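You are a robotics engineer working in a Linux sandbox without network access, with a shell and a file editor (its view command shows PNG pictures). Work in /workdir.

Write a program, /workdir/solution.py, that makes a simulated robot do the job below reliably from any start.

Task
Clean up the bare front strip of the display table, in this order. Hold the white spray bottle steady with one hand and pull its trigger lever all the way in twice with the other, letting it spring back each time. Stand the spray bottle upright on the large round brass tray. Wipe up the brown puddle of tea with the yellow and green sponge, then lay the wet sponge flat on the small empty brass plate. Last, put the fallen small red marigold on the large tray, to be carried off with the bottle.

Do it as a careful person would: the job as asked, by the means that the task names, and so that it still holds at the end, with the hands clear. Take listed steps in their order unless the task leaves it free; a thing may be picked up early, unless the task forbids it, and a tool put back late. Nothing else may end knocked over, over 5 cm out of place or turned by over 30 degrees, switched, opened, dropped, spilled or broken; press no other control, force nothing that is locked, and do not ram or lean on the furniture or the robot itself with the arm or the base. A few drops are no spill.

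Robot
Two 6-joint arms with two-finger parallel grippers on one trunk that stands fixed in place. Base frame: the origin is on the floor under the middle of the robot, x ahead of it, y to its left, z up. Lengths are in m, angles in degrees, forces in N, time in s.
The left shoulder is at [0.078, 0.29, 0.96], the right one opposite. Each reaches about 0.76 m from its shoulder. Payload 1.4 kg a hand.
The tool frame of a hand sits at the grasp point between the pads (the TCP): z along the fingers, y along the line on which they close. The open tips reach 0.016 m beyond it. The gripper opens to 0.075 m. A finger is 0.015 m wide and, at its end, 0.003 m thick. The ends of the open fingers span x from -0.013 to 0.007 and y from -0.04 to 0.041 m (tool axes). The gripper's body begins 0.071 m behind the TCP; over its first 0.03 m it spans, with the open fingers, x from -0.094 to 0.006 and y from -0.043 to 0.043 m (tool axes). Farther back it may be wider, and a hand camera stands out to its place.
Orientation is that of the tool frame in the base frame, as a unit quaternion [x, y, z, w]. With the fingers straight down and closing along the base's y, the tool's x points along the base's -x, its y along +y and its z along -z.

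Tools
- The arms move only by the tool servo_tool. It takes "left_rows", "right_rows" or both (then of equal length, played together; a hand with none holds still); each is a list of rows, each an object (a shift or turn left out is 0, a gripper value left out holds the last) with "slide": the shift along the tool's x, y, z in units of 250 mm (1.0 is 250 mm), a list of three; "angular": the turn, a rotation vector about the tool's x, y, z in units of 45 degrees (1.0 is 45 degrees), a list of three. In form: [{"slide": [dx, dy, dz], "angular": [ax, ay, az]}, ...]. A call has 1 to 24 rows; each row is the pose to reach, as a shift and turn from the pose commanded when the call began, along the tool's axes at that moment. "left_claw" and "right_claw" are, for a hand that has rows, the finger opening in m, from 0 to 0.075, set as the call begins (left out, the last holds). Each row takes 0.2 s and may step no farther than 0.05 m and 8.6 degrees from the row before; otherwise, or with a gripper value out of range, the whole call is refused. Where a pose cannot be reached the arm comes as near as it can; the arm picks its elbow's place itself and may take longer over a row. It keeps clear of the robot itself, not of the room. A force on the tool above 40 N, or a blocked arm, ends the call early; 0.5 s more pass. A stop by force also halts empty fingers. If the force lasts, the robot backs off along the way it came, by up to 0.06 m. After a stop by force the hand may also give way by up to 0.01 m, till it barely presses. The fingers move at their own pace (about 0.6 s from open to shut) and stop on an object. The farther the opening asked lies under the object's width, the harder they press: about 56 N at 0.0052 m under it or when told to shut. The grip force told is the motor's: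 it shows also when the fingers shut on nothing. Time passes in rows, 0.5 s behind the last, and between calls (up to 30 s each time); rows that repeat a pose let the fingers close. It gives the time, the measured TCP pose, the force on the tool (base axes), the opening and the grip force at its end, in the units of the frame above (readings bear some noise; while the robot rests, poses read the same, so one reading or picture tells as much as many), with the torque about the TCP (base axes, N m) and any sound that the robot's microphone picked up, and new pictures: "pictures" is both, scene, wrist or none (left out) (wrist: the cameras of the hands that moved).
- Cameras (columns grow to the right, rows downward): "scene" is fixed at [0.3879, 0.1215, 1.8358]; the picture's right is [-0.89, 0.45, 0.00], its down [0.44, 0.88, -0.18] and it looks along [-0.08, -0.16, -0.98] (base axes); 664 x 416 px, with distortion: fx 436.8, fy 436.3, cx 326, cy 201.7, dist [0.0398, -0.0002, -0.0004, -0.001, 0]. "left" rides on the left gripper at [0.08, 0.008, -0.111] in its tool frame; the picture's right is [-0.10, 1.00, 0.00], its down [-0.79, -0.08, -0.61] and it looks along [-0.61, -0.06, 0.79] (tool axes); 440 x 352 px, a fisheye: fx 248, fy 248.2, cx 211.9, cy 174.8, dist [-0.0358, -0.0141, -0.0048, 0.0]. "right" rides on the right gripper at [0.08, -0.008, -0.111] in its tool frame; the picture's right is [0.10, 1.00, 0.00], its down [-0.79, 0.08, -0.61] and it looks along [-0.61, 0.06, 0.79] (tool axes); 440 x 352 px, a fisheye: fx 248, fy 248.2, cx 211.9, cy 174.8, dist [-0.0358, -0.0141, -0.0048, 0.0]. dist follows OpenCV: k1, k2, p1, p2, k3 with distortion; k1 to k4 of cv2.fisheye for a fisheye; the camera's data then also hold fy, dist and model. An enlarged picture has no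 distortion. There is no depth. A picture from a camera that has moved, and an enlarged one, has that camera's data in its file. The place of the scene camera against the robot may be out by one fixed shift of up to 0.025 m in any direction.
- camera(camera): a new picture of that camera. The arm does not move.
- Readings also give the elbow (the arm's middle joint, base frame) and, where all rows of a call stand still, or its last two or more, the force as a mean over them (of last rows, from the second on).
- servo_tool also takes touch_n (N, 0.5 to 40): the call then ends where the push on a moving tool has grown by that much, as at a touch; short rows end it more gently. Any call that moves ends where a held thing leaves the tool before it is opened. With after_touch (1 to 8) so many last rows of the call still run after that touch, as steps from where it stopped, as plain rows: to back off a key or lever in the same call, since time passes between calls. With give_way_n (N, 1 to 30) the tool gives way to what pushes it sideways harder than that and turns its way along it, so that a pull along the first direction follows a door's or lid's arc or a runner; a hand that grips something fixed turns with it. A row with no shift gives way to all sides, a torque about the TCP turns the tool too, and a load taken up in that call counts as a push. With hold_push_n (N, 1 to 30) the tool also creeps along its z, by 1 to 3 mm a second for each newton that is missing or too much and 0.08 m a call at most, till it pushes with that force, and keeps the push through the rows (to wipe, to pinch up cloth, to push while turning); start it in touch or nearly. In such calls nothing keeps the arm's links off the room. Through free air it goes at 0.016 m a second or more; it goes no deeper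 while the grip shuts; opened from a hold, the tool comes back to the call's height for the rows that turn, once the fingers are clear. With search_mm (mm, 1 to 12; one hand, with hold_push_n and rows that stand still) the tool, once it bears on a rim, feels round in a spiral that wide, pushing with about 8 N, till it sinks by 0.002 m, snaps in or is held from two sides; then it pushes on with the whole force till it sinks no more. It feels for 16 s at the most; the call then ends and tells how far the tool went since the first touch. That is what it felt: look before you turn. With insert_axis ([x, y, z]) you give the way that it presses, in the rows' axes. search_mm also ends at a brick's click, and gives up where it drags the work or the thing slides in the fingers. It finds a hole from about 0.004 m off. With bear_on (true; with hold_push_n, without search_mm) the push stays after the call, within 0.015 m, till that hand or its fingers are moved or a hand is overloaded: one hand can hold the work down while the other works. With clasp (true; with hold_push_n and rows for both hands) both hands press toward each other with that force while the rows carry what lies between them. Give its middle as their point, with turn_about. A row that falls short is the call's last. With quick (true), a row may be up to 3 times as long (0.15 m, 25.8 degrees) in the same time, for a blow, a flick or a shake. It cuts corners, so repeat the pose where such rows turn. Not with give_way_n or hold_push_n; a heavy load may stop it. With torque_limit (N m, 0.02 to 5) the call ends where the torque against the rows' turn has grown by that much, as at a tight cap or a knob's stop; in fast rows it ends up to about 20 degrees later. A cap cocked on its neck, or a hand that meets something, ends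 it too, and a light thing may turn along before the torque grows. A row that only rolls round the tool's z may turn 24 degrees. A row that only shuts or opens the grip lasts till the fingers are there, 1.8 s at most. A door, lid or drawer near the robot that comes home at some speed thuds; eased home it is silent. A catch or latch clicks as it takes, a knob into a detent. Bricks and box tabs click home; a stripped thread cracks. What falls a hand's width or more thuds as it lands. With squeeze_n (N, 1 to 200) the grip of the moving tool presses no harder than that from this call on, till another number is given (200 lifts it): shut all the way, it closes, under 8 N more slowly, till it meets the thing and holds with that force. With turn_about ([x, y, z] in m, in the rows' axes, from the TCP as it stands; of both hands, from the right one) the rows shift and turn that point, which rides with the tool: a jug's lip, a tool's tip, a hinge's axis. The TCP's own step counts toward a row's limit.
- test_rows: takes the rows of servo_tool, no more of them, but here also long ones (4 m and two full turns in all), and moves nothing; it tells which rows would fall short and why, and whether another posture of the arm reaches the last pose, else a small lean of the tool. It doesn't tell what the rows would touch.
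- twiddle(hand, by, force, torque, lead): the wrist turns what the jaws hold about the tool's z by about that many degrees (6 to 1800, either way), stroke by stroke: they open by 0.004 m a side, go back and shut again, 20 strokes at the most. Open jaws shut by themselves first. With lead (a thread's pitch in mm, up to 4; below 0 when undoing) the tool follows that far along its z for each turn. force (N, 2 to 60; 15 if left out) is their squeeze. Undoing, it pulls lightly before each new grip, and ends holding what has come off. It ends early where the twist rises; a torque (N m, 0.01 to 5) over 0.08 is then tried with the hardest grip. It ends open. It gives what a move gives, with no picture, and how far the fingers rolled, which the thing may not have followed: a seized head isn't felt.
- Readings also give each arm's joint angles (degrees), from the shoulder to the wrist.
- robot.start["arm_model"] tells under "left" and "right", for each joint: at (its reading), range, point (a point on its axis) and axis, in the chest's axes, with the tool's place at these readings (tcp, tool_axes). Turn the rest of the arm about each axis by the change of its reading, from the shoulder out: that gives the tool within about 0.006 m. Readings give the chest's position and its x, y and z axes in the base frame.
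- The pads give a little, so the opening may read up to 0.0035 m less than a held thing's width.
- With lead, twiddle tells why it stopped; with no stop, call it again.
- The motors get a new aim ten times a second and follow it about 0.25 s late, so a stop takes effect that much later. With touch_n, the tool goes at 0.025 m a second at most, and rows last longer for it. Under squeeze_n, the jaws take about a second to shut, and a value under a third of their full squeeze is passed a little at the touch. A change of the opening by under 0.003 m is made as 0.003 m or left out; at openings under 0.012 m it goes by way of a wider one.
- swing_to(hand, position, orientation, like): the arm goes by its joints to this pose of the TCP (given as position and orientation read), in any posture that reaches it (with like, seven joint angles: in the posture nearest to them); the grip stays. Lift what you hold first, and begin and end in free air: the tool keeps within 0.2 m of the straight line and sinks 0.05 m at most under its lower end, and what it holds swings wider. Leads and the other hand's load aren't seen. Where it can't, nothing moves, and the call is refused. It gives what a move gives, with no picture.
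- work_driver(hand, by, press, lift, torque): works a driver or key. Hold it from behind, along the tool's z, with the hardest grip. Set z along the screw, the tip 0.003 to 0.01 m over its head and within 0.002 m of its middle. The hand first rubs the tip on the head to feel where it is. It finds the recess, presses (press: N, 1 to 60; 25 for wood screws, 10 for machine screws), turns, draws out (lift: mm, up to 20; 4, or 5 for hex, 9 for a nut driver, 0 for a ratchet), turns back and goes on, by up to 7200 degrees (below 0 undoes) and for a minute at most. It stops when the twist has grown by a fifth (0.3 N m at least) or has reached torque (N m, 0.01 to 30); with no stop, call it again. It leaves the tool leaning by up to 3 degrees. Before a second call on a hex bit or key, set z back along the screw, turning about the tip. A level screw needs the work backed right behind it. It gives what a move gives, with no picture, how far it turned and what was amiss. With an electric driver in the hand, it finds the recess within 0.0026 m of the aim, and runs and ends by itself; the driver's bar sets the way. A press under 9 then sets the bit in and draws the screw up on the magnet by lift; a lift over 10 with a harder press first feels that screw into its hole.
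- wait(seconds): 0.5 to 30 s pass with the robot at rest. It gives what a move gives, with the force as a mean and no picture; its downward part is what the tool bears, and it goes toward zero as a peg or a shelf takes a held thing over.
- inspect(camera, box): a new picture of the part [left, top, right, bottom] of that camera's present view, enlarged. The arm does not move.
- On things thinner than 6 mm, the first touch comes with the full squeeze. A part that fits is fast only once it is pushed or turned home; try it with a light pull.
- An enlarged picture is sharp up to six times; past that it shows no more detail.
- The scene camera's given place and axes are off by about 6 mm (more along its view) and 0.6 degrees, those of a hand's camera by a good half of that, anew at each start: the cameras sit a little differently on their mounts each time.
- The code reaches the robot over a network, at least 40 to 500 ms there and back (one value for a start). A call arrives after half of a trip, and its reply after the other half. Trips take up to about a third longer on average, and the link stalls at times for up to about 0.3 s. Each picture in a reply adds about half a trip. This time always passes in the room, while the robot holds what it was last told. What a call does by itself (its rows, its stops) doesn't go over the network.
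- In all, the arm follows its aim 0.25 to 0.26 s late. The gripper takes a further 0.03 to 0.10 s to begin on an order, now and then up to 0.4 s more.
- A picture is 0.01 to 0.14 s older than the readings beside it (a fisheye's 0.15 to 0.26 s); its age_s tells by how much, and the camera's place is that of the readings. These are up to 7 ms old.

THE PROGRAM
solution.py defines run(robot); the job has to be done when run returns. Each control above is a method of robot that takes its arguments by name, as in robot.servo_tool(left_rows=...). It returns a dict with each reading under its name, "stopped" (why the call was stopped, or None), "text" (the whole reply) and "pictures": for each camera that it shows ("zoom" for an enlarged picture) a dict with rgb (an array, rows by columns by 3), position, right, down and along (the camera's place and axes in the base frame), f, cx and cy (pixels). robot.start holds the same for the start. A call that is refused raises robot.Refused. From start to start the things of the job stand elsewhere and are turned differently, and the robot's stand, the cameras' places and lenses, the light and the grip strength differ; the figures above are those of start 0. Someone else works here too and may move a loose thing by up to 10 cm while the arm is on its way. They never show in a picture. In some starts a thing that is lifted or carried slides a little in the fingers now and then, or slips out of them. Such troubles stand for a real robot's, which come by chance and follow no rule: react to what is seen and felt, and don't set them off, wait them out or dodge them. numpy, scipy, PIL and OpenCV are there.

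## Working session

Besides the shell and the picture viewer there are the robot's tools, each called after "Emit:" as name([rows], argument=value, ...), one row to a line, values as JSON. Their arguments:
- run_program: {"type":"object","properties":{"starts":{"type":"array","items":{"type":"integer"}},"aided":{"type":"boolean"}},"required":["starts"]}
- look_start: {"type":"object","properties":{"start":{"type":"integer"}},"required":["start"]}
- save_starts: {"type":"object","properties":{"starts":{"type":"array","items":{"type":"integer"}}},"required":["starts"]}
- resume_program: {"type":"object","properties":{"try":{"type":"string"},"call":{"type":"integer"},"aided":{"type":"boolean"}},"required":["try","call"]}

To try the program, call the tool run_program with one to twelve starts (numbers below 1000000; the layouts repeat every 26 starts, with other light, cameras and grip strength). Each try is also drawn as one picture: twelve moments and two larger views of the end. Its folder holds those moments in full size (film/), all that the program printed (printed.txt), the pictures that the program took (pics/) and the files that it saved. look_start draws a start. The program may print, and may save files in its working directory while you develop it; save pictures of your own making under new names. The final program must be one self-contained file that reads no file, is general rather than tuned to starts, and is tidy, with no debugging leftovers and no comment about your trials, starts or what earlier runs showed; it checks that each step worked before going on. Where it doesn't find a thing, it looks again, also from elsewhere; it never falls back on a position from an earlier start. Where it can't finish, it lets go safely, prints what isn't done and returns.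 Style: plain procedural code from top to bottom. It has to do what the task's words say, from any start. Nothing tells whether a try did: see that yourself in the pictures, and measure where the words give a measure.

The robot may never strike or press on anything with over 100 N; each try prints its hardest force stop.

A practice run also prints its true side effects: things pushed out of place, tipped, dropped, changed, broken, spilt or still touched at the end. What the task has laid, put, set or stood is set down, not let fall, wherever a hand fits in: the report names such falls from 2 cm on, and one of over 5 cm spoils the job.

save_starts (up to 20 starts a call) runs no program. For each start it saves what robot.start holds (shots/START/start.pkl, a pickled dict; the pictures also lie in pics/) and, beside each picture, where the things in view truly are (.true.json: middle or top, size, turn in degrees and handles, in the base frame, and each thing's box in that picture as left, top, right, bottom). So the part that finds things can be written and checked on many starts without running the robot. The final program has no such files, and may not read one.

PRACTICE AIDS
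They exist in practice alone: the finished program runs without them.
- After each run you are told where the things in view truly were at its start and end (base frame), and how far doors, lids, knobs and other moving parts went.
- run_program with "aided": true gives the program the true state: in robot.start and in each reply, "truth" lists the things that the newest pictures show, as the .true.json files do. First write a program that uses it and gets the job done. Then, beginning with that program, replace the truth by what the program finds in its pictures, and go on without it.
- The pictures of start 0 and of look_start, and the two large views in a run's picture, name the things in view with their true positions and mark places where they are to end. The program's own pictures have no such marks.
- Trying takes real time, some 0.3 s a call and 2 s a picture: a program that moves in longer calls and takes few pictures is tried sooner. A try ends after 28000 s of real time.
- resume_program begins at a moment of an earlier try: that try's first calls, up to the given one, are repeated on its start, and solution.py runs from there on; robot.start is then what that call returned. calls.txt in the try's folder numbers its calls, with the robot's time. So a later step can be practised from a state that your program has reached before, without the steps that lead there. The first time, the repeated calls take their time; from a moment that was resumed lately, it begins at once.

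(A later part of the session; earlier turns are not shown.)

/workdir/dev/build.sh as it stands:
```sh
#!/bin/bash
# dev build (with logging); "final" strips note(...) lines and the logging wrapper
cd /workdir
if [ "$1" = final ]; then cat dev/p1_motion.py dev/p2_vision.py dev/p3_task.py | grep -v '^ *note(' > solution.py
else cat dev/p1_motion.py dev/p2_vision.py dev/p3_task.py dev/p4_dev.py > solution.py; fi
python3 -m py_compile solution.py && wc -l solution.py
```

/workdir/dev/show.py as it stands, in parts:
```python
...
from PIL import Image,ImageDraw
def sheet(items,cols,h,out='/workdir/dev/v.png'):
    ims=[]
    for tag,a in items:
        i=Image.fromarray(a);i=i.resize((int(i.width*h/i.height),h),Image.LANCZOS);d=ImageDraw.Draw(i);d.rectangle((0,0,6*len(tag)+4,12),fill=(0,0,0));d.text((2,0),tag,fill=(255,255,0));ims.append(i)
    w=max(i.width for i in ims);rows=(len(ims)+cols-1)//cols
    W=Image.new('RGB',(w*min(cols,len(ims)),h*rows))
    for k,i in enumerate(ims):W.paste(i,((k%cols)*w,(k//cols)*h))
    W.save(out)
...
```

Emit:
run_program(starts=[1001,1002,1003,1004,1005,1006,1007,1008,1009,1010])

```text
start 1001: the program ran to its end; ended at 207 s after 151 calls; force stops 0; side effects: none; picture: runs/040_start1001/film.png
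truly, at the start (base frame, m): spray bottle middle [0.491, -0.118, 0.885], turned 100.0 degrees; spray bottle trigger middle [0.498, -0.154, 0.975], turned to -0.0 degrees (shut 0.0, open 20.0); large brass tray middle [0.44, 0.307, 0.76], turned 150.0 degrees; sponge middle [0.343, -0.12, 0.766]; empty brass plate middle [0.384, -0.275, 0.758], turned 85.0 degrees; red marigold middle [0.547, -0.017, 0.762], turned -142.0 degrees
truly, at the end (base frame, m): spray bottle middle [0.44, 0.298, 0.889], turned 149.0 degrees; spray bottle trigger middle [0.471, 0.279, 0.979], turned to -0.0 degrees (shut 0.0, open 20.0); large brass tray middle [0.44, 0.307, 0.76], turned 150.0 degrees; sponge middle [0.389, -0.273, 0.77]; empty brass plate middle [0.384, -0.275, 0.758], turned 85.0 degrees; red marigold middle [0.399, 0.243, 0.766], turned -53.0 degrees
truly, parts that move: spray bottle trigger turns from 0 (shut) to 20 (open) degrees: -0 at the start, -0 to 20 on the way, -0 at the end; rose-frocked doll rider turns from -70 (shut) to 70 (open) degrees: -0 at the start, -0 to -0 on the way, -0 at the end; blue-frocked doll rider turns from -70 (shut) to 70 (open) degrees: -0 at the start, -0 to -0 on the way, -0 at the end; umbrella ride canopy turns from 0 (shut) to 360 (open) degrees: -0 at the start, -0 to -0 on the way, -0 at the end; canopy tassel turns from -60 (shut) to 60 (open) degrees: 0 at the start, 0 to 0 on the way, 0 at the end; canopy tassel turns from -60 (shut) to 60 (open) degrees: 0 at the start, 0 to 0 on the way, 0 at the end; canopy tassel turns from -60 (shut) to 60 (open) degrees: 0 at the start, 0 to 0 on the way, 0 at the end; swing switch turns from 0 (shut) to 24 (open) degrees: -0 at the start, -0 to -0 on the way, -0 at the end
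The whole job is done.

start 1002: the program ran to its end; ended at 296 s after 197 calls; force stops 0; side effects: none; picture: runs/040_start1002/film.png
truly, at the start (base frame, m): spray bottle middle [0.527, -0.078, 0.885], turned 78.0 degrees; spray bottle trigger middle [0.52, -0.114, 0.975], turned to -0.0 degrees (shut 0.0, open 20.0); large brass tray middle [0.433, 0.204, 0.76], turned 90.0 degrees; sponge middle [0.405, -0.093, 0.766]; empty brass plate middle [0.441, -0.314, 0.758], turned 148.0 degrees; red marigold middle [0.485, 0.038, 0.762], turned -51.0 degrees
truly, at the end (base frame, m): spray bottle middle [0.435, 0.213, 0.889], turned -43.0 degrees; spray bottle trigger middle [0.409, 0.238, 0.979], turned to -0.0 degrees (shut 0.0, open 20.0); large brass tray middle [0.433, 0.204, 0.76], turned 90.0 degrees; sponge middle [0.445, -0.315, 0.77]; empty brass plate middle [0.441, -0.314, 0.758], turned 148.0 degrees; red marigold middle [0.385, 0.142, 0.766], turned 29.0 degrees
truly, parts that move: spray bottle trigger turns from 0 (shut) to 20 (open) degrees: -0 at the start, -0 to 20 on the way, -0 at the end; swing switch turns from 0 (shut) to 24 (open) degrees: -0 at the start, -0 to -0 on the way, -0 at the end; umbrella switch turns from 0 (shut) to 24 (open) degrees: -0 at the start, -0 to -0 on the way, -0 at the end; carousel switch turns from 0 (shut) to 24 (open) degrees: -0 at the start, -0 to -0 on the way, -0 at the end; blonde doll's left arm turns from 0 (shut) to 130 (open) degrees: 6 at the start, 6 to 6 on the way, 6 at the end; blonde doll's right arm turns from 0 (shut) to 130 (open) degrees: 61.5 at the start, 61.5 to 61.5 on the way, 61.5 at the end; lights switch turns from 0 (shut) to 24 (open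) degrees: 24 at the start, 24 to 24 on the way, 24 at the end; rose-frocked doll rider turns from -70 (shut) to 70 (open) degrees: -0 at the start, -0 to -0 on the way, -0 at the end
The whole job is done.

start 1003: the program ran to its end; ended at 186 s after 146 calls; force stops 0; side effects: none; picture: runs/040_start1003/film.png
truly, at the start (base frame, m): spray bottle middle [0.481, -0.067, 0.885], turned 163.0 degrees; spray bottle trigger middle [0.516, -0.078, 0.975], turned to -0.0 degrees (shut 0.0, open 20.0); large brass tray middle [0.404, 0.353, 0.76], turned 74.0 degrees; sponge middle [0.355, -0.055, 0.766]; empty brass plate middle [0.469, -0.267, 0.758], turned -22.0 degrees; red marigold middle [0.538, 0.06, 0.762], turned 41.0 degrees; yellow sari doll middle [0.662, 0.051, 0.841], turned 90.0 degrees; carousel switch middle [0.674, -0.429, 0.802], turned to -0.0 degrees (shut 0.0, open 24.0); umbrella switch middle [0.674, -0.382, 0.802], turned to -0.0 degrees (shut 0.0, open 24.0); lights switch middle [0.675, -0.476, 0.802], turned to 24.0 degrees (shut 0.0, open 24.0)
truly, at the end (base frame, m): spray bottle middle [0.42, 0.357, 0.889], turned 163.0 degrees; spray bottle trigger middle [0.455, 0.346, 0.979], turned to -0.0 degrees (shut 0.0, open 20.0); large brass tray middle [0.404, 0.353, 0.76], turned 74.0 degrees; sponge middle [0.472, -0.264, 0.77]; empty brass plate middle [0.469, -0.267, 0.758], turned -22.0 degrees; red marigold middle [0.375, 0.281, 0.766], turned 137.0 degrees
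truly, parts that move: spray bottle trigger turns from 0 (shut) to 20 (open) degrees: -0 at the start, -0 to 20 on the way, -0 at the end; carousel switch turns from 0 (shut) to 24 (open) degrees: -0 at the start, -0 to -0 on the way, -0 at the end; umbrella switch turns from 0 (shut) to 24 (open) degrees: -0 at the start, -0 to -0 on the way, -0 at the end; lights switch turns from 0 (shut) to 24 (open) degrees: 24 at the start, 24 to 24 on the way, 24 at the end; swing switch turns from 0 (shut) to 24 (open) degrees: -0 at the start, -0 to -0 on the way, -0 at the end; canopy tassel turns from -60 (shut) to 60 (open) degrees: 0 at the start, 0 to 0 on the way, 0 at the end; rose-frocked doll rider turns from -70 (shut) to 70 (open) degrees: -0 at the start, -0 to -0 on the way, -0 at the end; blue-frocked doll rider turns from -70 (shut) to 70 (open) degrees: -0 at the start, -0 to -0 on the way, -0 at the end
The whole job is done.

start 1004: the program ran to its end; ended at 188 s after 150 calls; force stops 0; side effects: none; picture: runs/040_start1004/film.png
truly, at the start (base frame, m): spray bottle middle [0.556, -0.072, 0.885], turned -64.0 degrees; spray bottle trigger middle [0.54, -0.039, 0.975], turned to -0.0 degrees (shut 0.0, open 20.0); large brass tray middle [0.484, 0.291, 0.76], turned -79.0 degrees; sponge middle [0.438, -0.114, 0.766]; empty brass plate middle [0.453, -0.252, 0.758], turned 176.0 degrees; red marigold middle [0.574, 0.05, 0.762], turned -124.0 degrees
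truly, at the end (base frame, m): spray bottle middle [0.485, 0.308, 0.889], turned -31.0 degrees; spray bottle trigger middle [0.453, 0.327, 0.979], turned to -0.0 degrees (shut 0.0, open 20.0); large brass tray middle [0.484, 0.291, 0.76], turned -79.0 degrees; sponge middle [0.457, -0.251, 0.77]; empty brass plate middle [0.453, -0.252, 0.758], turned 176.0 degrees; red marigold middle [0.459, 0.217, 0.766], turned -40.0 degrees
truly, parts that move: spray bottle trigger turns from 0 (shut) to 20 (open) degrees: -0 at the start, -0 to 20 on the way, -0 at the end; blue-frocked doll rider turns from -70 (shut) to 70 (open) degrees: -0 at the start, -0 to -0 on the way, -0 at the end; rose-frocked doll rider turns from -70 (shut) to 70 (open) degrees: -0 at the start, -0 to -0 on the way, -0 at the end; umbrella ride canopy turns from 0 (shut) to 360 (open) degrees: -0 at the start, -0 to -0 on the way, -0 at the end; canopy tassel turns from -60 (shut) to 60 (open) degrees: 0 at the start, 0 to 0 on the way, 0 at the end; swing switch turns from 0 (shut) to 24 (open) degrees: -0 at the start, -0 to -0 on the way, -0 at the end; blonde doll's right arm turns from 0 (shut) to 130 (open) degrees: 61.5 at the start, 61.5 to 61.5 on the way, 61.5 at the end; floral-frocked doll rider turns from -70 (shut) to 70 (open) degrees: -0 at the start, -0 to -0 on the way, -0 at the end
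The whole job is done.

start 1005: the program ran to its end; ended at 246 s after 146 calls; force stops 0; side effects: none; picture: runs/040_start1005/film.png
truly, at the start (base frame, m): spray bottle middle [0.529, -0.022, 0.885], turned -5.0 degrees; spray bottle trigger middle [0.492, -0.019, 0.975], turned to -0.0 degrees (shut 0.0, open 20.0); large brass tray middle [0.393, 0.281, 0.76], turned -8.0 degrees; sponge middle [0.349, -0.099, 0.766]; empty brass plate middle [0.441, -0.254, 0.758], turned -170.0 degrees; red marigold middle [0.479, 0.06, 0.762], turned -166.0 degrees; yellow sari doll middle [0.66, 0.001, 0.841], turned 90.0 degrees
truly, at the end (base frame, m): spray bottle middle [0.393, 0.305, 0.889], turned -33.0 degrees; large brass tray middle [0.393, 0.281, 0.76], turned -9.0 degrees; sponge middle [0.443, -0.255, 0.77]; empty brass plate middle [0.441, -0.254, 0.758], turned -170.0 degrees; red marigold middle [0.359, 0.219, 0.766], turned -76.0 degrees
truly, parts that move: spray bottle trigger turns from 0 (shut) to 20 (open) degrees: -0 at the start, -0 to 20 on the way, -0 at the end; canopy tassel turns from -60 (shut) to 60 (open) degrees: 0 at the start, 0 to 0 on the way, 0 at the end; rose-frocked doll rider turns from -70 (shut) to 70 (open) degrees: -0 at the start, -0 to -0 on the way, -0 at the end; blue-frocked doll rider turns from -70 (shut) to 70 (open) degrees: -0 at the start, -0 to -0 on the way, -0 at the end; canopy tassel turns from -60 (shut) to 60 (open) degrees: 0 at the start, 0 to 0 on the way, 0 at the end; canopy tassel turns from -60 (shut) to 60 (open) degrees: 0 at the start, 0 to 0 on the way, 0 at the end; umbrella ride canopy turns from 0 (shut) to 360 (open) degrees: -0 at the start, -0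 to -0 on the way, -0 at the end; floral-frocked doll rider turns from -70 (shut) to 70 (open) degrees: -0 at the start, -0 to -0 on the way, -0 at the end
The whole job is done.

start 1006: the program ran to its end; ended at 212 s after 169 calls; force stops 0; side effects: none; picture: runs/040_start1006/film.png
truly, at the start (base frame, m): spray bottle middle [0.576, -0.085, 0.885], turned -22.0 degrees; spray bottle trigger middle [0.542, -0.072, 0.975], turned to -0.0 degrees (shut 0.0, open 20.0); large brass tray middle [0.49, 0.208, 0.76], turned 83.0 degrees; sponge middle [0.405, -0.168, 0.766]; empty brass plate middle [0.499, -0.36, 0.758], turned -151.0 degrees; red marigold middle [0.609, 0.0, 0.762], turned -111.0 degrees
truly, at the end (base frame, m): spray bottle middle [0.5, 0.23, 0.889], turned -41.0 degrees; large brass tray middle [0.49, 0.208, 0.76], turned 83.0 degrees; sponge middle [0.501, -0.36, 0.77]; empty brass plate middle [0.499, -0.36, 0.758], turned -151.0 degrees; red marigold middle [0.473, 0.145, 0.766], turned -64.0 degrees
truly, parts that move: spray bottle trigger turns from 0 (shut) to 20 (open) degrees: -0 at the start, -0 to 20 on the way, -0 at the end; canopy tassel turns from -60 (shut) to 60 (open) degrees: 0 at the start, 0 to 0 on the way, 0 at the end; canopy tassel turns from -60 (shut) to 60 (open) degrees: 0 at the start, 0 to 0 on the way, 0 at the end; rose-frocked doll rider turns from -70 (shut) to 70 (open) degrees: -0 at the start, -0 to -0 on the way, -0 at the end; blue-frocked doll rider turns from -70 (shut) to 70 (open) degrees: -0 at the start, -0 to -0 on the way, -0 at the end; umbrella ride canopy turns from 0 (shut) to 360 (open) degrees: -0 at the start, -0 to -0 on the way, -0 at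 the end; canopy tassel turns from -60 (shut) to 60 (open) degrees: 0 at the start, 0 to 0 on the way, 0 at the end; swing switch turns from 0 (shut) to 24 (open) degrees: -0 at the start, -0 to -0 on the way, -0 at the end
The whole job is done.

start 1007: the program ran to its end; ended at 282 s after 173 calls; force stops 0; side effects: none; picture: runs/040_start1007/film.png
truly, at the start (base frame, m): spray bottle middle [0.53, -0.043, 0.885], turned -96.0 degrees; spray bottle trigger middle [0.534, -0.006, 0.975], turned to -0.0 degrees (shut 0.0, open 20.0); large brass tray middle [0.444, 0.339, 0.76], turned 3.0 degrees; sponge middle [0.337, -0.084, 0.766]; empty brass plate middle [0.424, -0.258, 0.758], turned 142.0 degrees; red marigold middle [0.491, 0.076, 0.762], turned -175.0 degrees; carousel switch middle [0.674, -0.429, 0.802], turned to -0.0 degrees (shut 0.0, open 24.0); lights switch middle [0.675, -0.476, 0.802], turned to 24.0 degrees (shut 0.0, open 24.0); umbrella switch middle [0.674, -0.382, 0.802], turned to -0.0 degrees (shut 0.0, open 24.0)
truly, at the end (base frame, m): spray bottle middle [0.447, 0.328, 0.889], turned 159.0 degrees; spray bottle trigger middle [0.481, 0.315, 0.979], turned to -0.0 degrees (shut 0.0, open 20.0); large brass tray middle [0.444, 0.339, 0.76], turned 3.0 degrees; sponge middle [0.428, -0.259, 0.77]; empty brass plate middle [0.424, -0.258, 0.758], turned 142.0 degrees; red marigold middle [0.423, 0.263, 0.766], turned -77.0 degrees
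truly, parts that move: spray bottle trigger turns from 0 (shut) to 20 (open) degrees: -0 at the start, -0 to 20 on the way, -0 at the end; carousel switch turns from 0 (shut) to 24 (open) degrees: -0 at the start, -0 to -0 on the way, -0 at the end; lights switch turns from 0 (shut) to 24 (open) degrees: 24 at the start, 24 to 24 on the way, 24 at the end; umbrella switch turns from 0 (shut) to 24 (open) degrees: -0 at the start, -0 to -0 on the way, -0 at the end; swing switch turns from 0 (shut) to 24 (open) degrees: -0 at the start, -0 to -0 on the way, -0 at the end; blonde doll's left arm turns from 0 (shut) to 130 (open) degrees: 6 at the start, 6 to 6 on the way, 6 at the end; blonde doll's right arm turns from 0 (shut) to 130 (open) degrees: 61.5 at the start, 61.5 to 61.5 on the way, 61.5 at the end; rose-frocked doll rider turns from -70 (shut) to 70 (open) degrees: -0 at the start, -0 to -0 on the way, -0 at the end
The whole job is done.

start 1008: the program ran to its end; ended at 259 s after 174 calls; force stops 0; side effects: none; picture: runs/040_start1008/film.png
truly, at the start (base frame, m): spray bottle middle [0.551, -0.076, 0.885], turned 69.0 degrees; spray bottle trigger middle [0.538, -0.111, 0.975], turned to -0.0 degrees (shut 0.0, open 20.0); large brass tray middle [0.487, 0.266, 0.76], turned 174.0 degrees; sponge middle [0.402, -0.11, 0.766]; empty brass plate middle [0.501, -0.312, 0.758], turned 133.0 degrees; red marigold middle [0.539, 0.062, 0.762], turned -37.0 degrees
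truly, at the end (base frame, m): spray bottle middle [0.494, 0.281, 0.889], turned -35.0 degrees; spray bottle trigger middle [0.464, 0.302, 0.979], turned to -0.0 degrees (shut 0.0, open 20.0); large brass tray middle [0.488, 0.266, 0.76], turned 175.0 degrees; sponge middle [0.502, -0.313, 0.77]; empty brass plate middle [0.501, -0.312, 0.758], turned 133.0 degrees; red marigold middle [0.434, 0.209, 0.766], turned 42.0 degrees
truly, parts that move: spray bottle trigger turns from 0 (shut) to 20 (open) degrees: -0 at the start, -0 to 20 on the way, -0 at the end; swing switch turns from 0 (shut) to 24 (open) degrees: -0 at the start, -0 to -0 on the way, -0 at the end; umbrella switch turns from 0 (shut) to 24 (open) degrees: -0 at the start, -0 to -0 on the way, -0 at the end; carousel switch turns from 0 (shut) to 24 (open) degrees: -0 at the start, -0 to -0 on the way, -0 at the end; lights switch turns from 0 (shut) to 24 (open) degrees: 24 at the start, 24 to 24 on the way, 24 at the end; rose-frocked doll rider turns from -70 (shut) to 70 (open) degrees: -0 at the start, -0 to -0 on the way, -0 at the end; blue-frocked doll rider turns from -70 (shut) to 70 (open) degrees: -0 at the start, -0 to -0 on the way, -0 at the end; umbrella ride canopy turns from 0 (shut) to 360 (open) degrees: -0 at the start, -0 to -0 on the way, -0 at the end
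The whole job is done.

start 1009: the program ran to its end; ended at 441 s after 326 calls; force stops 0; side effects: none; picture: runs/040_start1009/film.png
truly, at the start (base frame, m): spray bottle middle [0.601, -0.006, 0.885], turned 102.0 degrees; spray bottle trigger middle [0.608, -0.041, 0.975], turned to -0.0 degrees (shut 0.0, open 20.0); large brass tray middle [0.462, 0.255, 0.76], turned -94.0 degrees; sponge middle [0.41, -0.266, 0.766]; empty brass plate middle [0.569, -0.297, 0.758], turned 103.0 degrees; red marigold middle [0.561, 0.101, 0.762], turned -81.0 degrees
truly, at the end (base frame, m): spray bottle middle [0.492, 0.219, 0.895], turned 143.0 degrees; spray bottle trigger middle [0.508, 0.209, 0.99], turned to -0.0 degrees (shut 0.0, open 20.0); large brass tray middle [0.462, 0.255, 0.76], turned -94.0 degrees; sponge middle [0.569, -0.296, 0.77]; empty brass plate middle [0.569, -0.297, 0.758], turned 103.0 degrees; red marigold middle [0.393, 0.282, 0.766], turned -140.0 degrees
truly, parts that move: spray bottle trigger turns from 0 (shut) to 20 (open) degrees: -0 at the start, -0 to 20 on the way, -0 at the end; rose-frocked doll rider turns from -70 (shut) to 70 (open) degrees: -0 at the start, -0 to -0 on the way, -0 at the end; blue-frocked doll rider turns from -70 (shut) to 70 (open) degrees: -0 at the start, -0 to -0 on the way, -0 at the end; umbrella ride canopy turns from 0 (shut) to 360 (open) degrees: -0 at the start, -0 to -0 on the way, -0 at the end; black-hatted doll rider turns from -70 (shut) to 70 (open) degrees: 0 at the start, 0 to 0 on the way, 0 at the end; floral-frocked doll rider turns from -70 (shut) to 70 (open) degrees: -0 at the start, -0 to -0 on the way, -0 at the end; canopy tassel turns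 from -60 (shut) to 60 (open) degrees: 0 at the start, 0 to 0 on the way, 0 at the end; canopy tassel turns from -60 (shut) to 60 (open) degrees: -0 at the start, -0 to -0 on the way, -0 at the end
The whole job is done.

start 1010: the program ran to its end; ended at 186 s after 151 calls; force stops 0; side effects: none; picture: runs/040_start1010/film.png
truly, at the start (base frame, m): spray bottle middle [0.526, -0.011, 0.885], turned 120.0 degrees; spray bottle trigger middle [0.544, -0.043, 0.975], turned to -0.0 degrees (shut 0.0, open 20.0); large brass tray middle [0.456, 0.369, 0.76], turned 176.0 degrees; sponge middle [0.377, -0.024, 0.766]; empty brass plate middle [0.506, -0.198, 0.758], turned 115.0 degrees; red marigold middle [0.524, 0.098, 0.762], turned -130.0 degrees; small potted plant middle [0.673, -0.2, 0.825], turned -90.0 degrees; swing switch middle [0.674, -0.335, 0.802], turned to -0.0 degrees (shut 0.0, open 24.0); umbrella switch middle [0.674, -0.382, 0.802], turned to -0.0 degrees (shut 0.0, open 24.0); carousel switch middle [0.674, -0.429, 0.802], turned to -0.0 degrees (shut 0.0, open 24.0); lights switch middle [0.676, -0.476, 0.802], turned to 24.0 degrees (shut 0.0, open 24.0); speed dial middle [0.675, -0.543, 0.813], turned to 60.0 degrees (shut 0.0, open 120.0); clay dancer figurine middle [0.641, 0.387, 0.823], turned 2.0 degrees; yellow sari doll middle [0.692, 0.014, 0.841], turned 90.0 degrees
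truly, at the end (base frame, m): spray bottle middle [0.456, 0.366, 0.889], turned 161.0 degrees; spray bottle trigger middle [0.491, 0.354, 0.979], turned to -0.0 degrees (shut 0.0, open 20.0); large brass tray middle [0.456, 0.369, 0.76], turned 176.0 degrees; sponge middle [0.512, -0.199, 0.77]; empty brass plate middle [0.506, -0.198, 0.758], turned 115.0 degrees; red marigold middle [0.427, 0.294, 0.766], turned -37.0 degrees
truly, parts that move: spray bottle trigger turns from 0 (shut) to 20 (open) degrees: -0 at the start, -0 to 20 on the way, -0 at the end; swing switch turns from 0 (shut) to 24 (open) degrees: -0 at the start, -0 to -0 on the way, -0 at the end; umbrella switch turns from 0 (shut) to 24 (open) degrees: -0 at the start, -0 to -0 on the way, -0 at the end; carousel switch turns from 0 (shut) to 24 (open) degrees: -0 at the start, -0 to -0 on the way, -0 at the end; lights switch turns from 0 (shut) to 24 (open) degrees: 24 at the start, 24 to 24 on the way, 24 at the end; speed dial turns from 0 (shut) to 120 (open) degrees: 60 at the start, 60 to 60 on the way, 60 at the end; canopy tassel turns from -60 (shut) to 60 (open) degrees: 0 at the start, 0 to 0 on the way, 0 at the end; blue-frocked doll rider turns from -70 (shut) to 70 (open) degrees: -0 at the start, -0 to -0 on the way, -0 at the end
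The whole job is done.
```

View /workdir/runs/040_start1009/film.png

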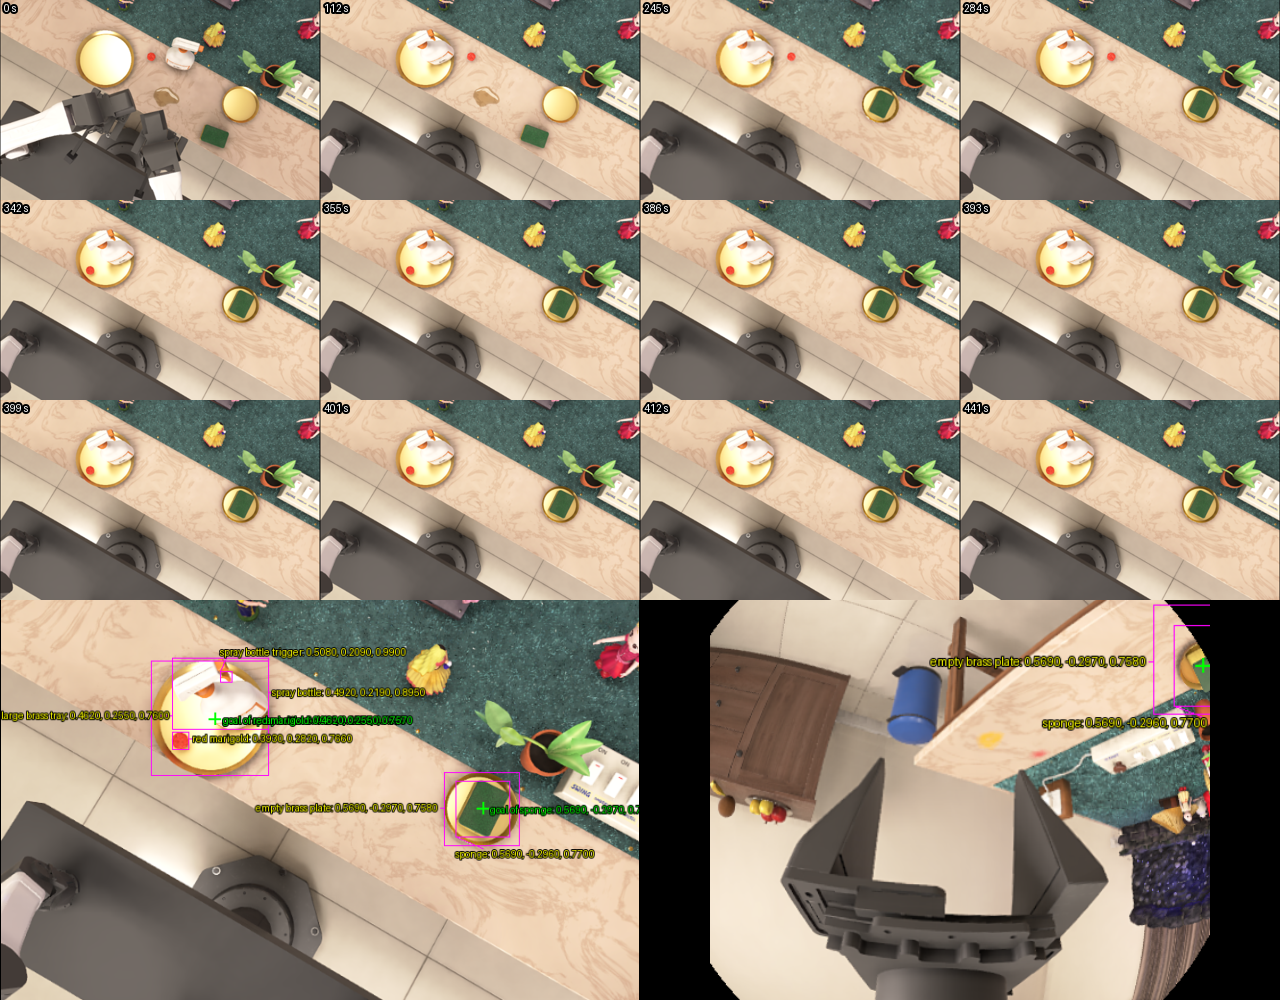

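```bash
cd /workdir && ls runs/040_start1009 runs/040_start1009/film; ls runs/040_start1009/pics | grep png | tr '\n' ' '; echo; head -c 1500 runs/040_start1009/calls.txt; cat dev/p4_dev.py
```

```text
runs/040_start1009:
calls.txt
film
film.png
pics
printed.txt
solution.py

runs/040_start1009/film:
00_0s.png
01_112s.png
02_245s.png
03_284s.png
04_342s.png
05_355s.png
06_386s.png
07_393s.png
08_399s.png
09_401s.png
10_412s.png
11_441s.png
000_left.png 000_right.png 000_scene.png 004_scene.png 005_scene.png 006_scene.png 007_scene.png 008_zoom.png 009_scene.png 012_scene.png 013_scene.png 014_zoom.png 015_left.png 016_zoom.png 018_left.png 019_zoom.png 022_scene.png 023_scene.png 024_zoom.png 025_scene.png 028_scene.png 029_scene.png 030_zoom.png 031_left.png 032_zoom.png 035_left.png 037_zoom.png 039_left.png 040_zoom.png 051_right.png 052_zoom.png 055_right.png 056_zoom.png 060_right.png 061_zoom.png 067_right.png 068_zoom.png 072_right.png 073_zoom.png 079_scene.png 082_scene.png 092_scene.png 093_scene.png 094_zoom.png 095_scene.png 096_zoom.png 097_scene.png 098_zoom.png 099_scene.png 100_scene.png 101_zoom.png 102_scene.png 103_zoom.png 104_scene.png 105_zoom.png 107_left.png 108_left.png 109_zoom.png 110_left.png 112_zoom.png 113_left.png 114_zoom.png 118_right.png 119_right.png 120_zoom.png 121_right.png 122_zoom.png 123_right.png 125_zoom.png 127_scene.png 128_scene.png 129_scene.png 130_scene.png 131_scene.png 134_right.png 137_right.png 158_scene.png 159_zoom.png 161_right.png 163_right.png 173_scene.png 174_scene.png 175_scene.png 176_scene.png 177_scene.png 178_zoom.png 179_scene.png 180_zoom.png 181_scene.png 182_zoom.png 183_scene.png 184_scene.png 185_zoom.png 186_scene.png 187_zoom.png 188_scene.png 189_zoom.png 191_left.png 192_left.png 193_zoom.png 194_left.png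 195_zoom.png 196_left.png 197_zoom.png 201_right.png 202_right.png 203_zoom.png 204_right.png 205_zoom.png 206_right.png 207_zoom.png 210_scene.png 213_left.png 215_scene.png 217_scene.png 218_scene.png 219_scene.png 220_zoom.png 221_scene.png 222_zoom.png 223_scene.png 224_zoom.png 225_scene.png 226_scene.png 227_zoom.png 228_scene.png 229_zoom.png 230_scene.png 231_zoom.png 233_left.png 234_left.png 235_zoom.png 237_scene.png 240_left.png 243_left.png 255_left.png 264_scene.png 265_scene.png 266_scene.png 267_zoom.png 268_scene.png 269_zoom.png 270_scene.png 271_zoom.png 272_scene.png 273_scene.png 274_zoom.png 275_scene.png 276_zoom.png 277_scene.png 278_zoom.png 279_scene.png 280_scene.png 281_scene.png 282_zoom.png 283_scene.png 284_zoom.png 285_scene.png 286_zoom.png 287_scene.png 288_scene.png 289_zoom.png 290_scene.png 291_zoom.png 292_scene.png 293_zoom.png 295_left.png 296_left.png 297_zoom.png 299_scene.png 301_left.png 302_zoom.png 304_scene.png 305_scene.png 306_zoom.png 307_scene.png 308_zoom.png 309_scene.png 310_zoom.png 311_scene.png 312_scene.png 313_zoom.png 314_scene.png 315_zoom.png 316_scene.png 317_zoom.png 318_scene.png 319_scene.png 320_scene.png 321_scene.png 322_scene.png 323_scene.png 324_zoom.png 325_scene.png 326_zoom.png 327_scene.png 328_zoom.png 329_scene.png 330_scene.png 331_zoom.png 332_scene.png 333_zoom.png 334_scene.png 335_zoom.png 337_left.png 338_left.png 339_zoom.png 340_left.png 341_zoom.png 342_left.png 343_zoom.png 346_right.png 347_right.png 348_zoom.png 349_right.png 351_zoom.png 352_right.png 353_zoom.png 355_scene.png 
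1 4.9 s servo_tool
2 9.8 s servo_tool
3 9.9 s camera
4 10.2 s camera
5 10.4 s camera
6 11.2 s camera
7 11.4 s inspect
8 12.9 s camera
9 18.8 s servo_tool
10 18.9 s camera
11 19.6 s camera
12 19.9 s inspect
13 21.4 s camera
14 21.7 s inspect
15 24.1 s servo_tool
16 24.3 s camera
17 24.5 s inspect
18 29.9 s servo_tool
19 30.1 s camera
20 30.8 s camera
21 31.0 s inspect
22 32.6 s camera
23 38.0 s servo_tool
24 38.2 s camera
25 39.0 s camera
26 39.2 s inspect
27 40.7 s camera
28 40.9 s inspect
29 43.1 s servo_tool
30 44.0 s servo_tool
31 44.1 s camera
32 44.3 s inspect
33 45.7 s servo_tool
34 45.8 s camera
35 46.0 s inspect
36 48.4 s servo_tool
37 49.3 s servo_tool
38 50.1 s servo_tool
39 51.0 s servo_tool
40 53.3 s servo_tool
41 56.6 s servo_tool
42 62.2 s servo_tool
43 62.4 s camera
44 62.6 s inspect
45 64.4 s servo_tool
46 65.2 s servo_tool
47 65.4 s camera
48 65.6 s inspect
49 67.0 s servo_tool
50 67.8 s servo_tool
51 68.0 s camera
52 68.2 s inspect
53 69.8 s servo_tool
54 70.6 s servo_tool
55 73.1 s servo_tool
56 75.1 s servo_tool
57 75.3 s camera
58 75.5 s inspect
59 78.2 s servo_tool
60 80.3 s servo_tool
61 80.4 s camera
62 80.6 s inspect
63 82.6 s servo_tool
64 84.4 s servo_tool
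65 89.6 s servo_tool
66 89.7 s camera
67 95.3 s servo_tool
68 95.5 s camera
69 100.3 s servo_tool
70 101.6 s servo_tool
71 102.6 s servo_tool
72 103.7 s servo_tool
73 105.7 s servo_tool
74 107.6 s servo_tool
75 111.5 s servo_tool
76 111.7 s camera
77 112.4 s camera
78 112.6 s inspect
79 114.3 s ca

import pickle
np.set_printoptions(precision=4, suppress=True, linewidth=220)
DATA = []
ROBOT = []
WATCH = ["spray bottle"]
LOG = open("log.txt", "w")


def brief(value):
    if isinstance(value, dict):
        return "{" + " ".join(f"{k}={len(v) if k == 'points' else brief(np.round(v[:2], 1) if k == 'lean' else v)}" for k, v in value.items() if k not in ("hold", "pulled", "axes")) + "}"
    if isinstance(value, (float, np.floating)):
        return f"{value:.4g}"
    if isinstance(value, (tuple, list)):
        return "(" + " ".join(brief(v) for v in value) + ")"
    return str(value)


def note(*what):
    if what[0] == "watch":
        WATCH[:] = what[1:]
        return
    if what[0] == "peek":
        ROBOT[0].camera(camera=what[1] if len(what) > 1 else "scene")
        return
    print("   #", *[brief(w) for w in what], file=LOG, flush=True)


class Logged:
    def __init__(self, robot):
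        self.robot, self.start, self.Refused, self.count = robot, robot.start, robot.Refused, 0

    def __getattr__(self, name):
        def call(**options):
            import inspect
            reply = getattr(self.robot, name)(**options)
            self.count += 1
            who = [f.function for f in inspect.stack()[1:5] if f.function not in ("command", "move", "sweep", "call")][:2]
            text = f"{self.count} {'<'.join(who)}"
            for hand in SIDE:
                if hand + "_rows" in options:
                    rows = options[hand + "_rows"]
                    want = tool(hand)[0] + tool(hand)[1] @ np.array(rows[-1]["slide"]) * 0.25
                    cmd = aim[hand][0] + aim[hand][1] @ np.array(rows[-1]["slide"]) * 0.25
                    axes = Rotation.from_quat(reply[hand + "_orientation"]).as_matrix()
                    text += (f" {hand[0]} n{len(rows)} at {np.array(reply[hand + '_position'])} err {np.round((reply[hand + '_position'] - want) * 1000, 1)}"
                             f" sag {np.round((reply[hand + '_position'] - cmd) * 1000).astype(int)} az {azimuth_of(axes[:, 1]) - 90:.1f} p {-np.degrees(np.arcsin(axes[2, 2])):.1f} r {np.degrees(np.arcsin(axes[2, 1])):.1f}"
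                             f" F {reply[hand + '_contact_force']} gap {reply[hand + '_finger_gap']} {reply[hand + '_grip_force']}")
            if reply.get("stopped"):
                text += " STOP " + str(reply["stopped"])
            extra = [l for l in reply["text"].splitlines() if not l.startswith(("stops so", "left_", "right_", "chest", "time_s", "stopped", "left j", "right j")) and name == "servo_tool"]
            text += " | ".join([""] + extra)[:300]
            if reply.get("pictures"):
                DATA.append(dict(tag=f"{self.count} {name} {options.get('camera')} {who[-1]}", pictures=reply["pictures"], truth=reply.get("truth"),
                                 now={k: v for k, v in now.items() if k not in ("pictures", "truth", "text", "arm_model")}, room=dict(room, **mount), balance=dict(balance)))
                text += f" {name} {options.get('camera')}"
                if name == "camera":
                    for t in reply.get("truth") or []:
                        if t["name"] in WATCH:
                            text += f" T:{t['name'][:5]} {t['centre']} y{t.get('yaw')} t{t.get('tilt')} z{t.get('foot_top_z', [0])[0]}"
                        if t["name"] == "spray bottle trigger" and "spray bottle" in WATCH:
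                            text += f" trig {t['now']}"
            if name != "inspect":
                print(text, file=LOG, flush=True)
            return reply
        return call


plain_run = run


def run(robot):
    try:
        ROBOT.append(Logged(robot))
        plain_run(ROBOT[0])
    finally:
        pickle.dump(DATA, open("data.pkl", "wb"))
        pickle.dump(now["arm_model"], open("arm.pkl", "wb"))
```

```bash
cd /workdir && cat runs/040_start1009/printed.txt; dev/build.sh; python3 - <<'EOF'
import cv2,numpy as np
d='runs/040_start1009/pics/'
ims=[]
for n in ['073_zoom','079_scene','082_scene','092_scene','094_zoom','109_zoom']:
    im=cv2.imread(d+n+'.png')
    if 'scene' in n: im=im[0:260,80:480]
    im=cv2.resize(im,None,fx=400/im.shape[0],fy=400/im.shape[0],interpolation=cv2.INTER_CUBIC)
    c=np.zeros((400,620,3),np.uint8); c[:,:min(620,im.shape[1])]=im[:,:620]
    cv2.putText(c,n,(5,20),0,0.6,(0,255,255),2); ims.append(c)
cv2.imwrite('dev/v.png',np.vstack([np.hstack(ims[:3]),np.hstack(ims[3:])]))
EOF
```

```text
The whole job is done.
1426 solution.py
```

View /workdir/dev/v.png

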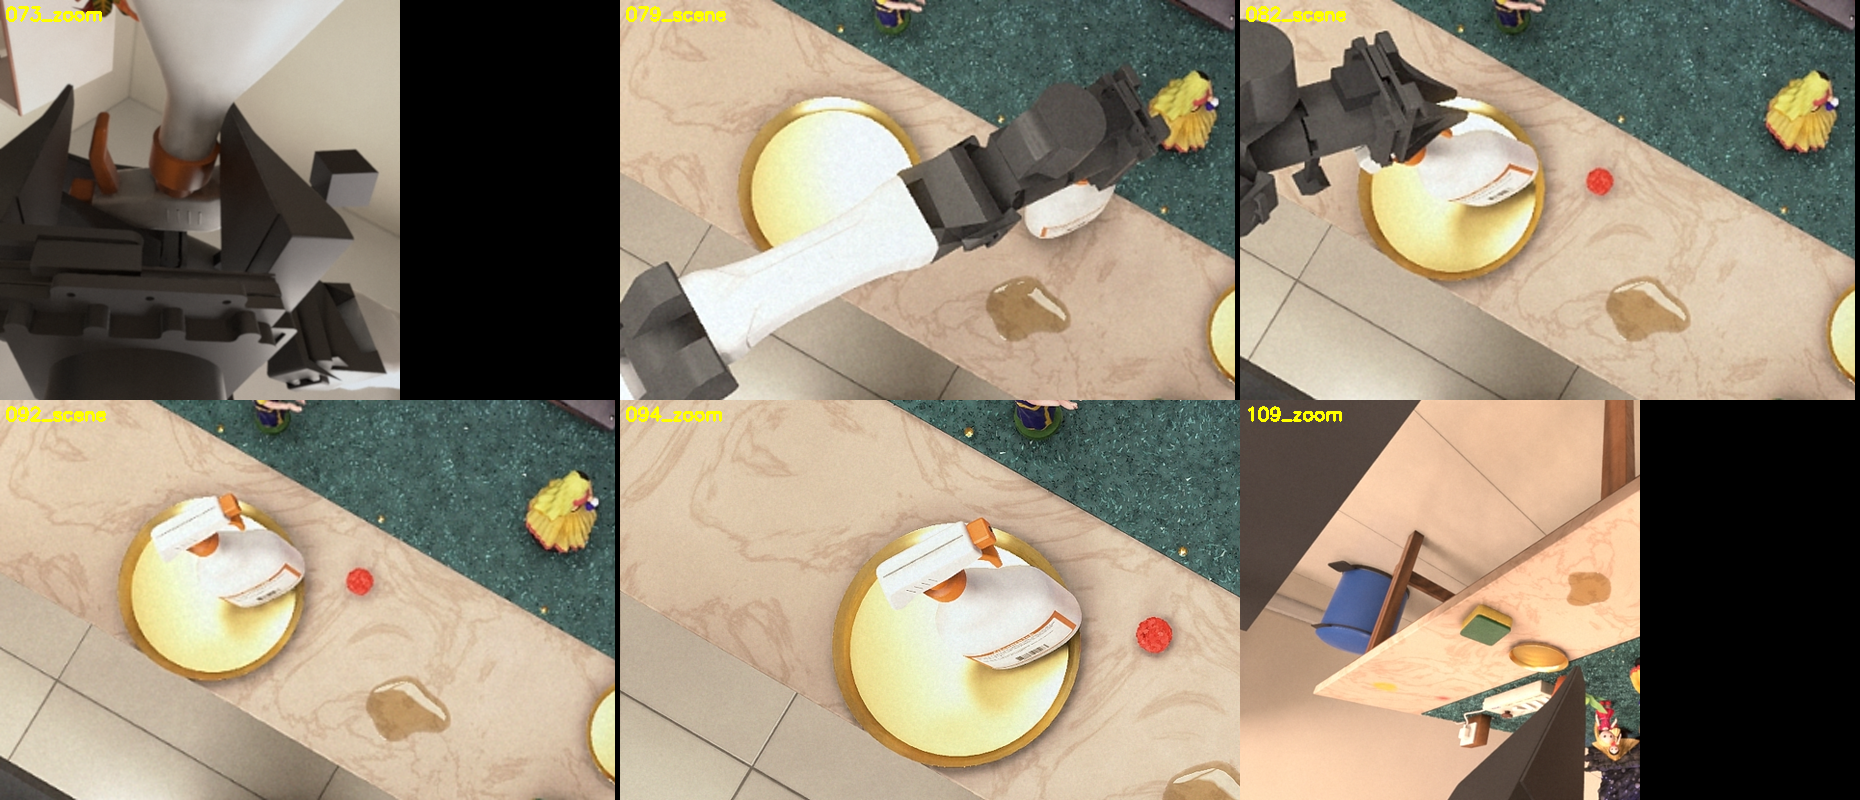

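Emit:
run_program(starts=[1009], aided=true)

```text
start 1009: the program ran to its end; ended at 331 s after 265 calls; force stops 0; side effects: sponge was laid on the spill, not wiped over it; picture: runs/041_start1009/film.png
truly, at the start (base frame, m): spray bottle middle [0.601, -0.006, 0.885], turned 102.0 degrees; spray bottle trigger middle [0.608, -0.041, 0.975], turned to -0.0 degrees (shut 0.0, open 20.0); large brass tray middle [0.462, 0.255, 0.76], turned -94.0 degrees; sponge middle [0.41, -0.266, 0.766]; empty brass plate middle [0.569, -0.297, 0.758], turned 103.0 degrees; red marigold middle [0.561, 0.101, 0.762], turned -81.0 degrees
truly, at the end (base frame, m): spray bottle middle [0.601, -0.003, 0.885], turned 111.0 degrees; spray bottle trigger middle [0.614, -0.037, 0.975], turned to -0.0 degrees (shut 0.0, open 20.0); large brass tray middle [0.462, 0.255, 0.76], turned -94.0 degrees; sponge middle [0.41, -0.266, 0.766]; empty brass plate middle [0.569, -0.297, 0.758], turned 103.0 degrees; red marigold middle [0.561, 0.101, 0.762], turned -81.0 degrees
truly, parts that move: spray bottle trigger turns from 0 (shut) to 20 (open) degrees: -0 at the start, -0 to -0 on the way, -0 at the end; rose-frocked doll rider turns from -70 (shut) to 70 (open) degrees: -0 at the start, -0 to -0 on the way, -0 at the end; blue-frocked doll rider turns from -70 (shut) to 70 (open) degrees: -0 at the start, -0 to -0 on the way, -0 at the end; umbrella ride canopy turns from 0 (shut) to 360 (open) degrees: -0 at the start, -0 to -0 on the way, -0 at the end; black-hatted doll rider turns from -70 (shut) to 70 (open) degrees: 0 at the start, 0 to 0 on the way, 0 at the end; floral-frocked doll rider turns from -70 (shut) to 70 (open) degrees: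 -0 at the start, -0 to -0 on the way, -0 at the end; canopy tassel turns from -60 (shut) to 60 (open) degrees: 0 at the start, 0 to 0 on the way, 0 at the end; canopy tassel turns from -60 (shut) to 60 (open) degrees: -0 at the start, -0 to -0 on the way, -0 at the end
Not done, or not seen to be done: pulling the trigger twice; standing the bottle on the tray; wiping up the tea; laying the sponge on the plate; putting the marigold on the tray
```

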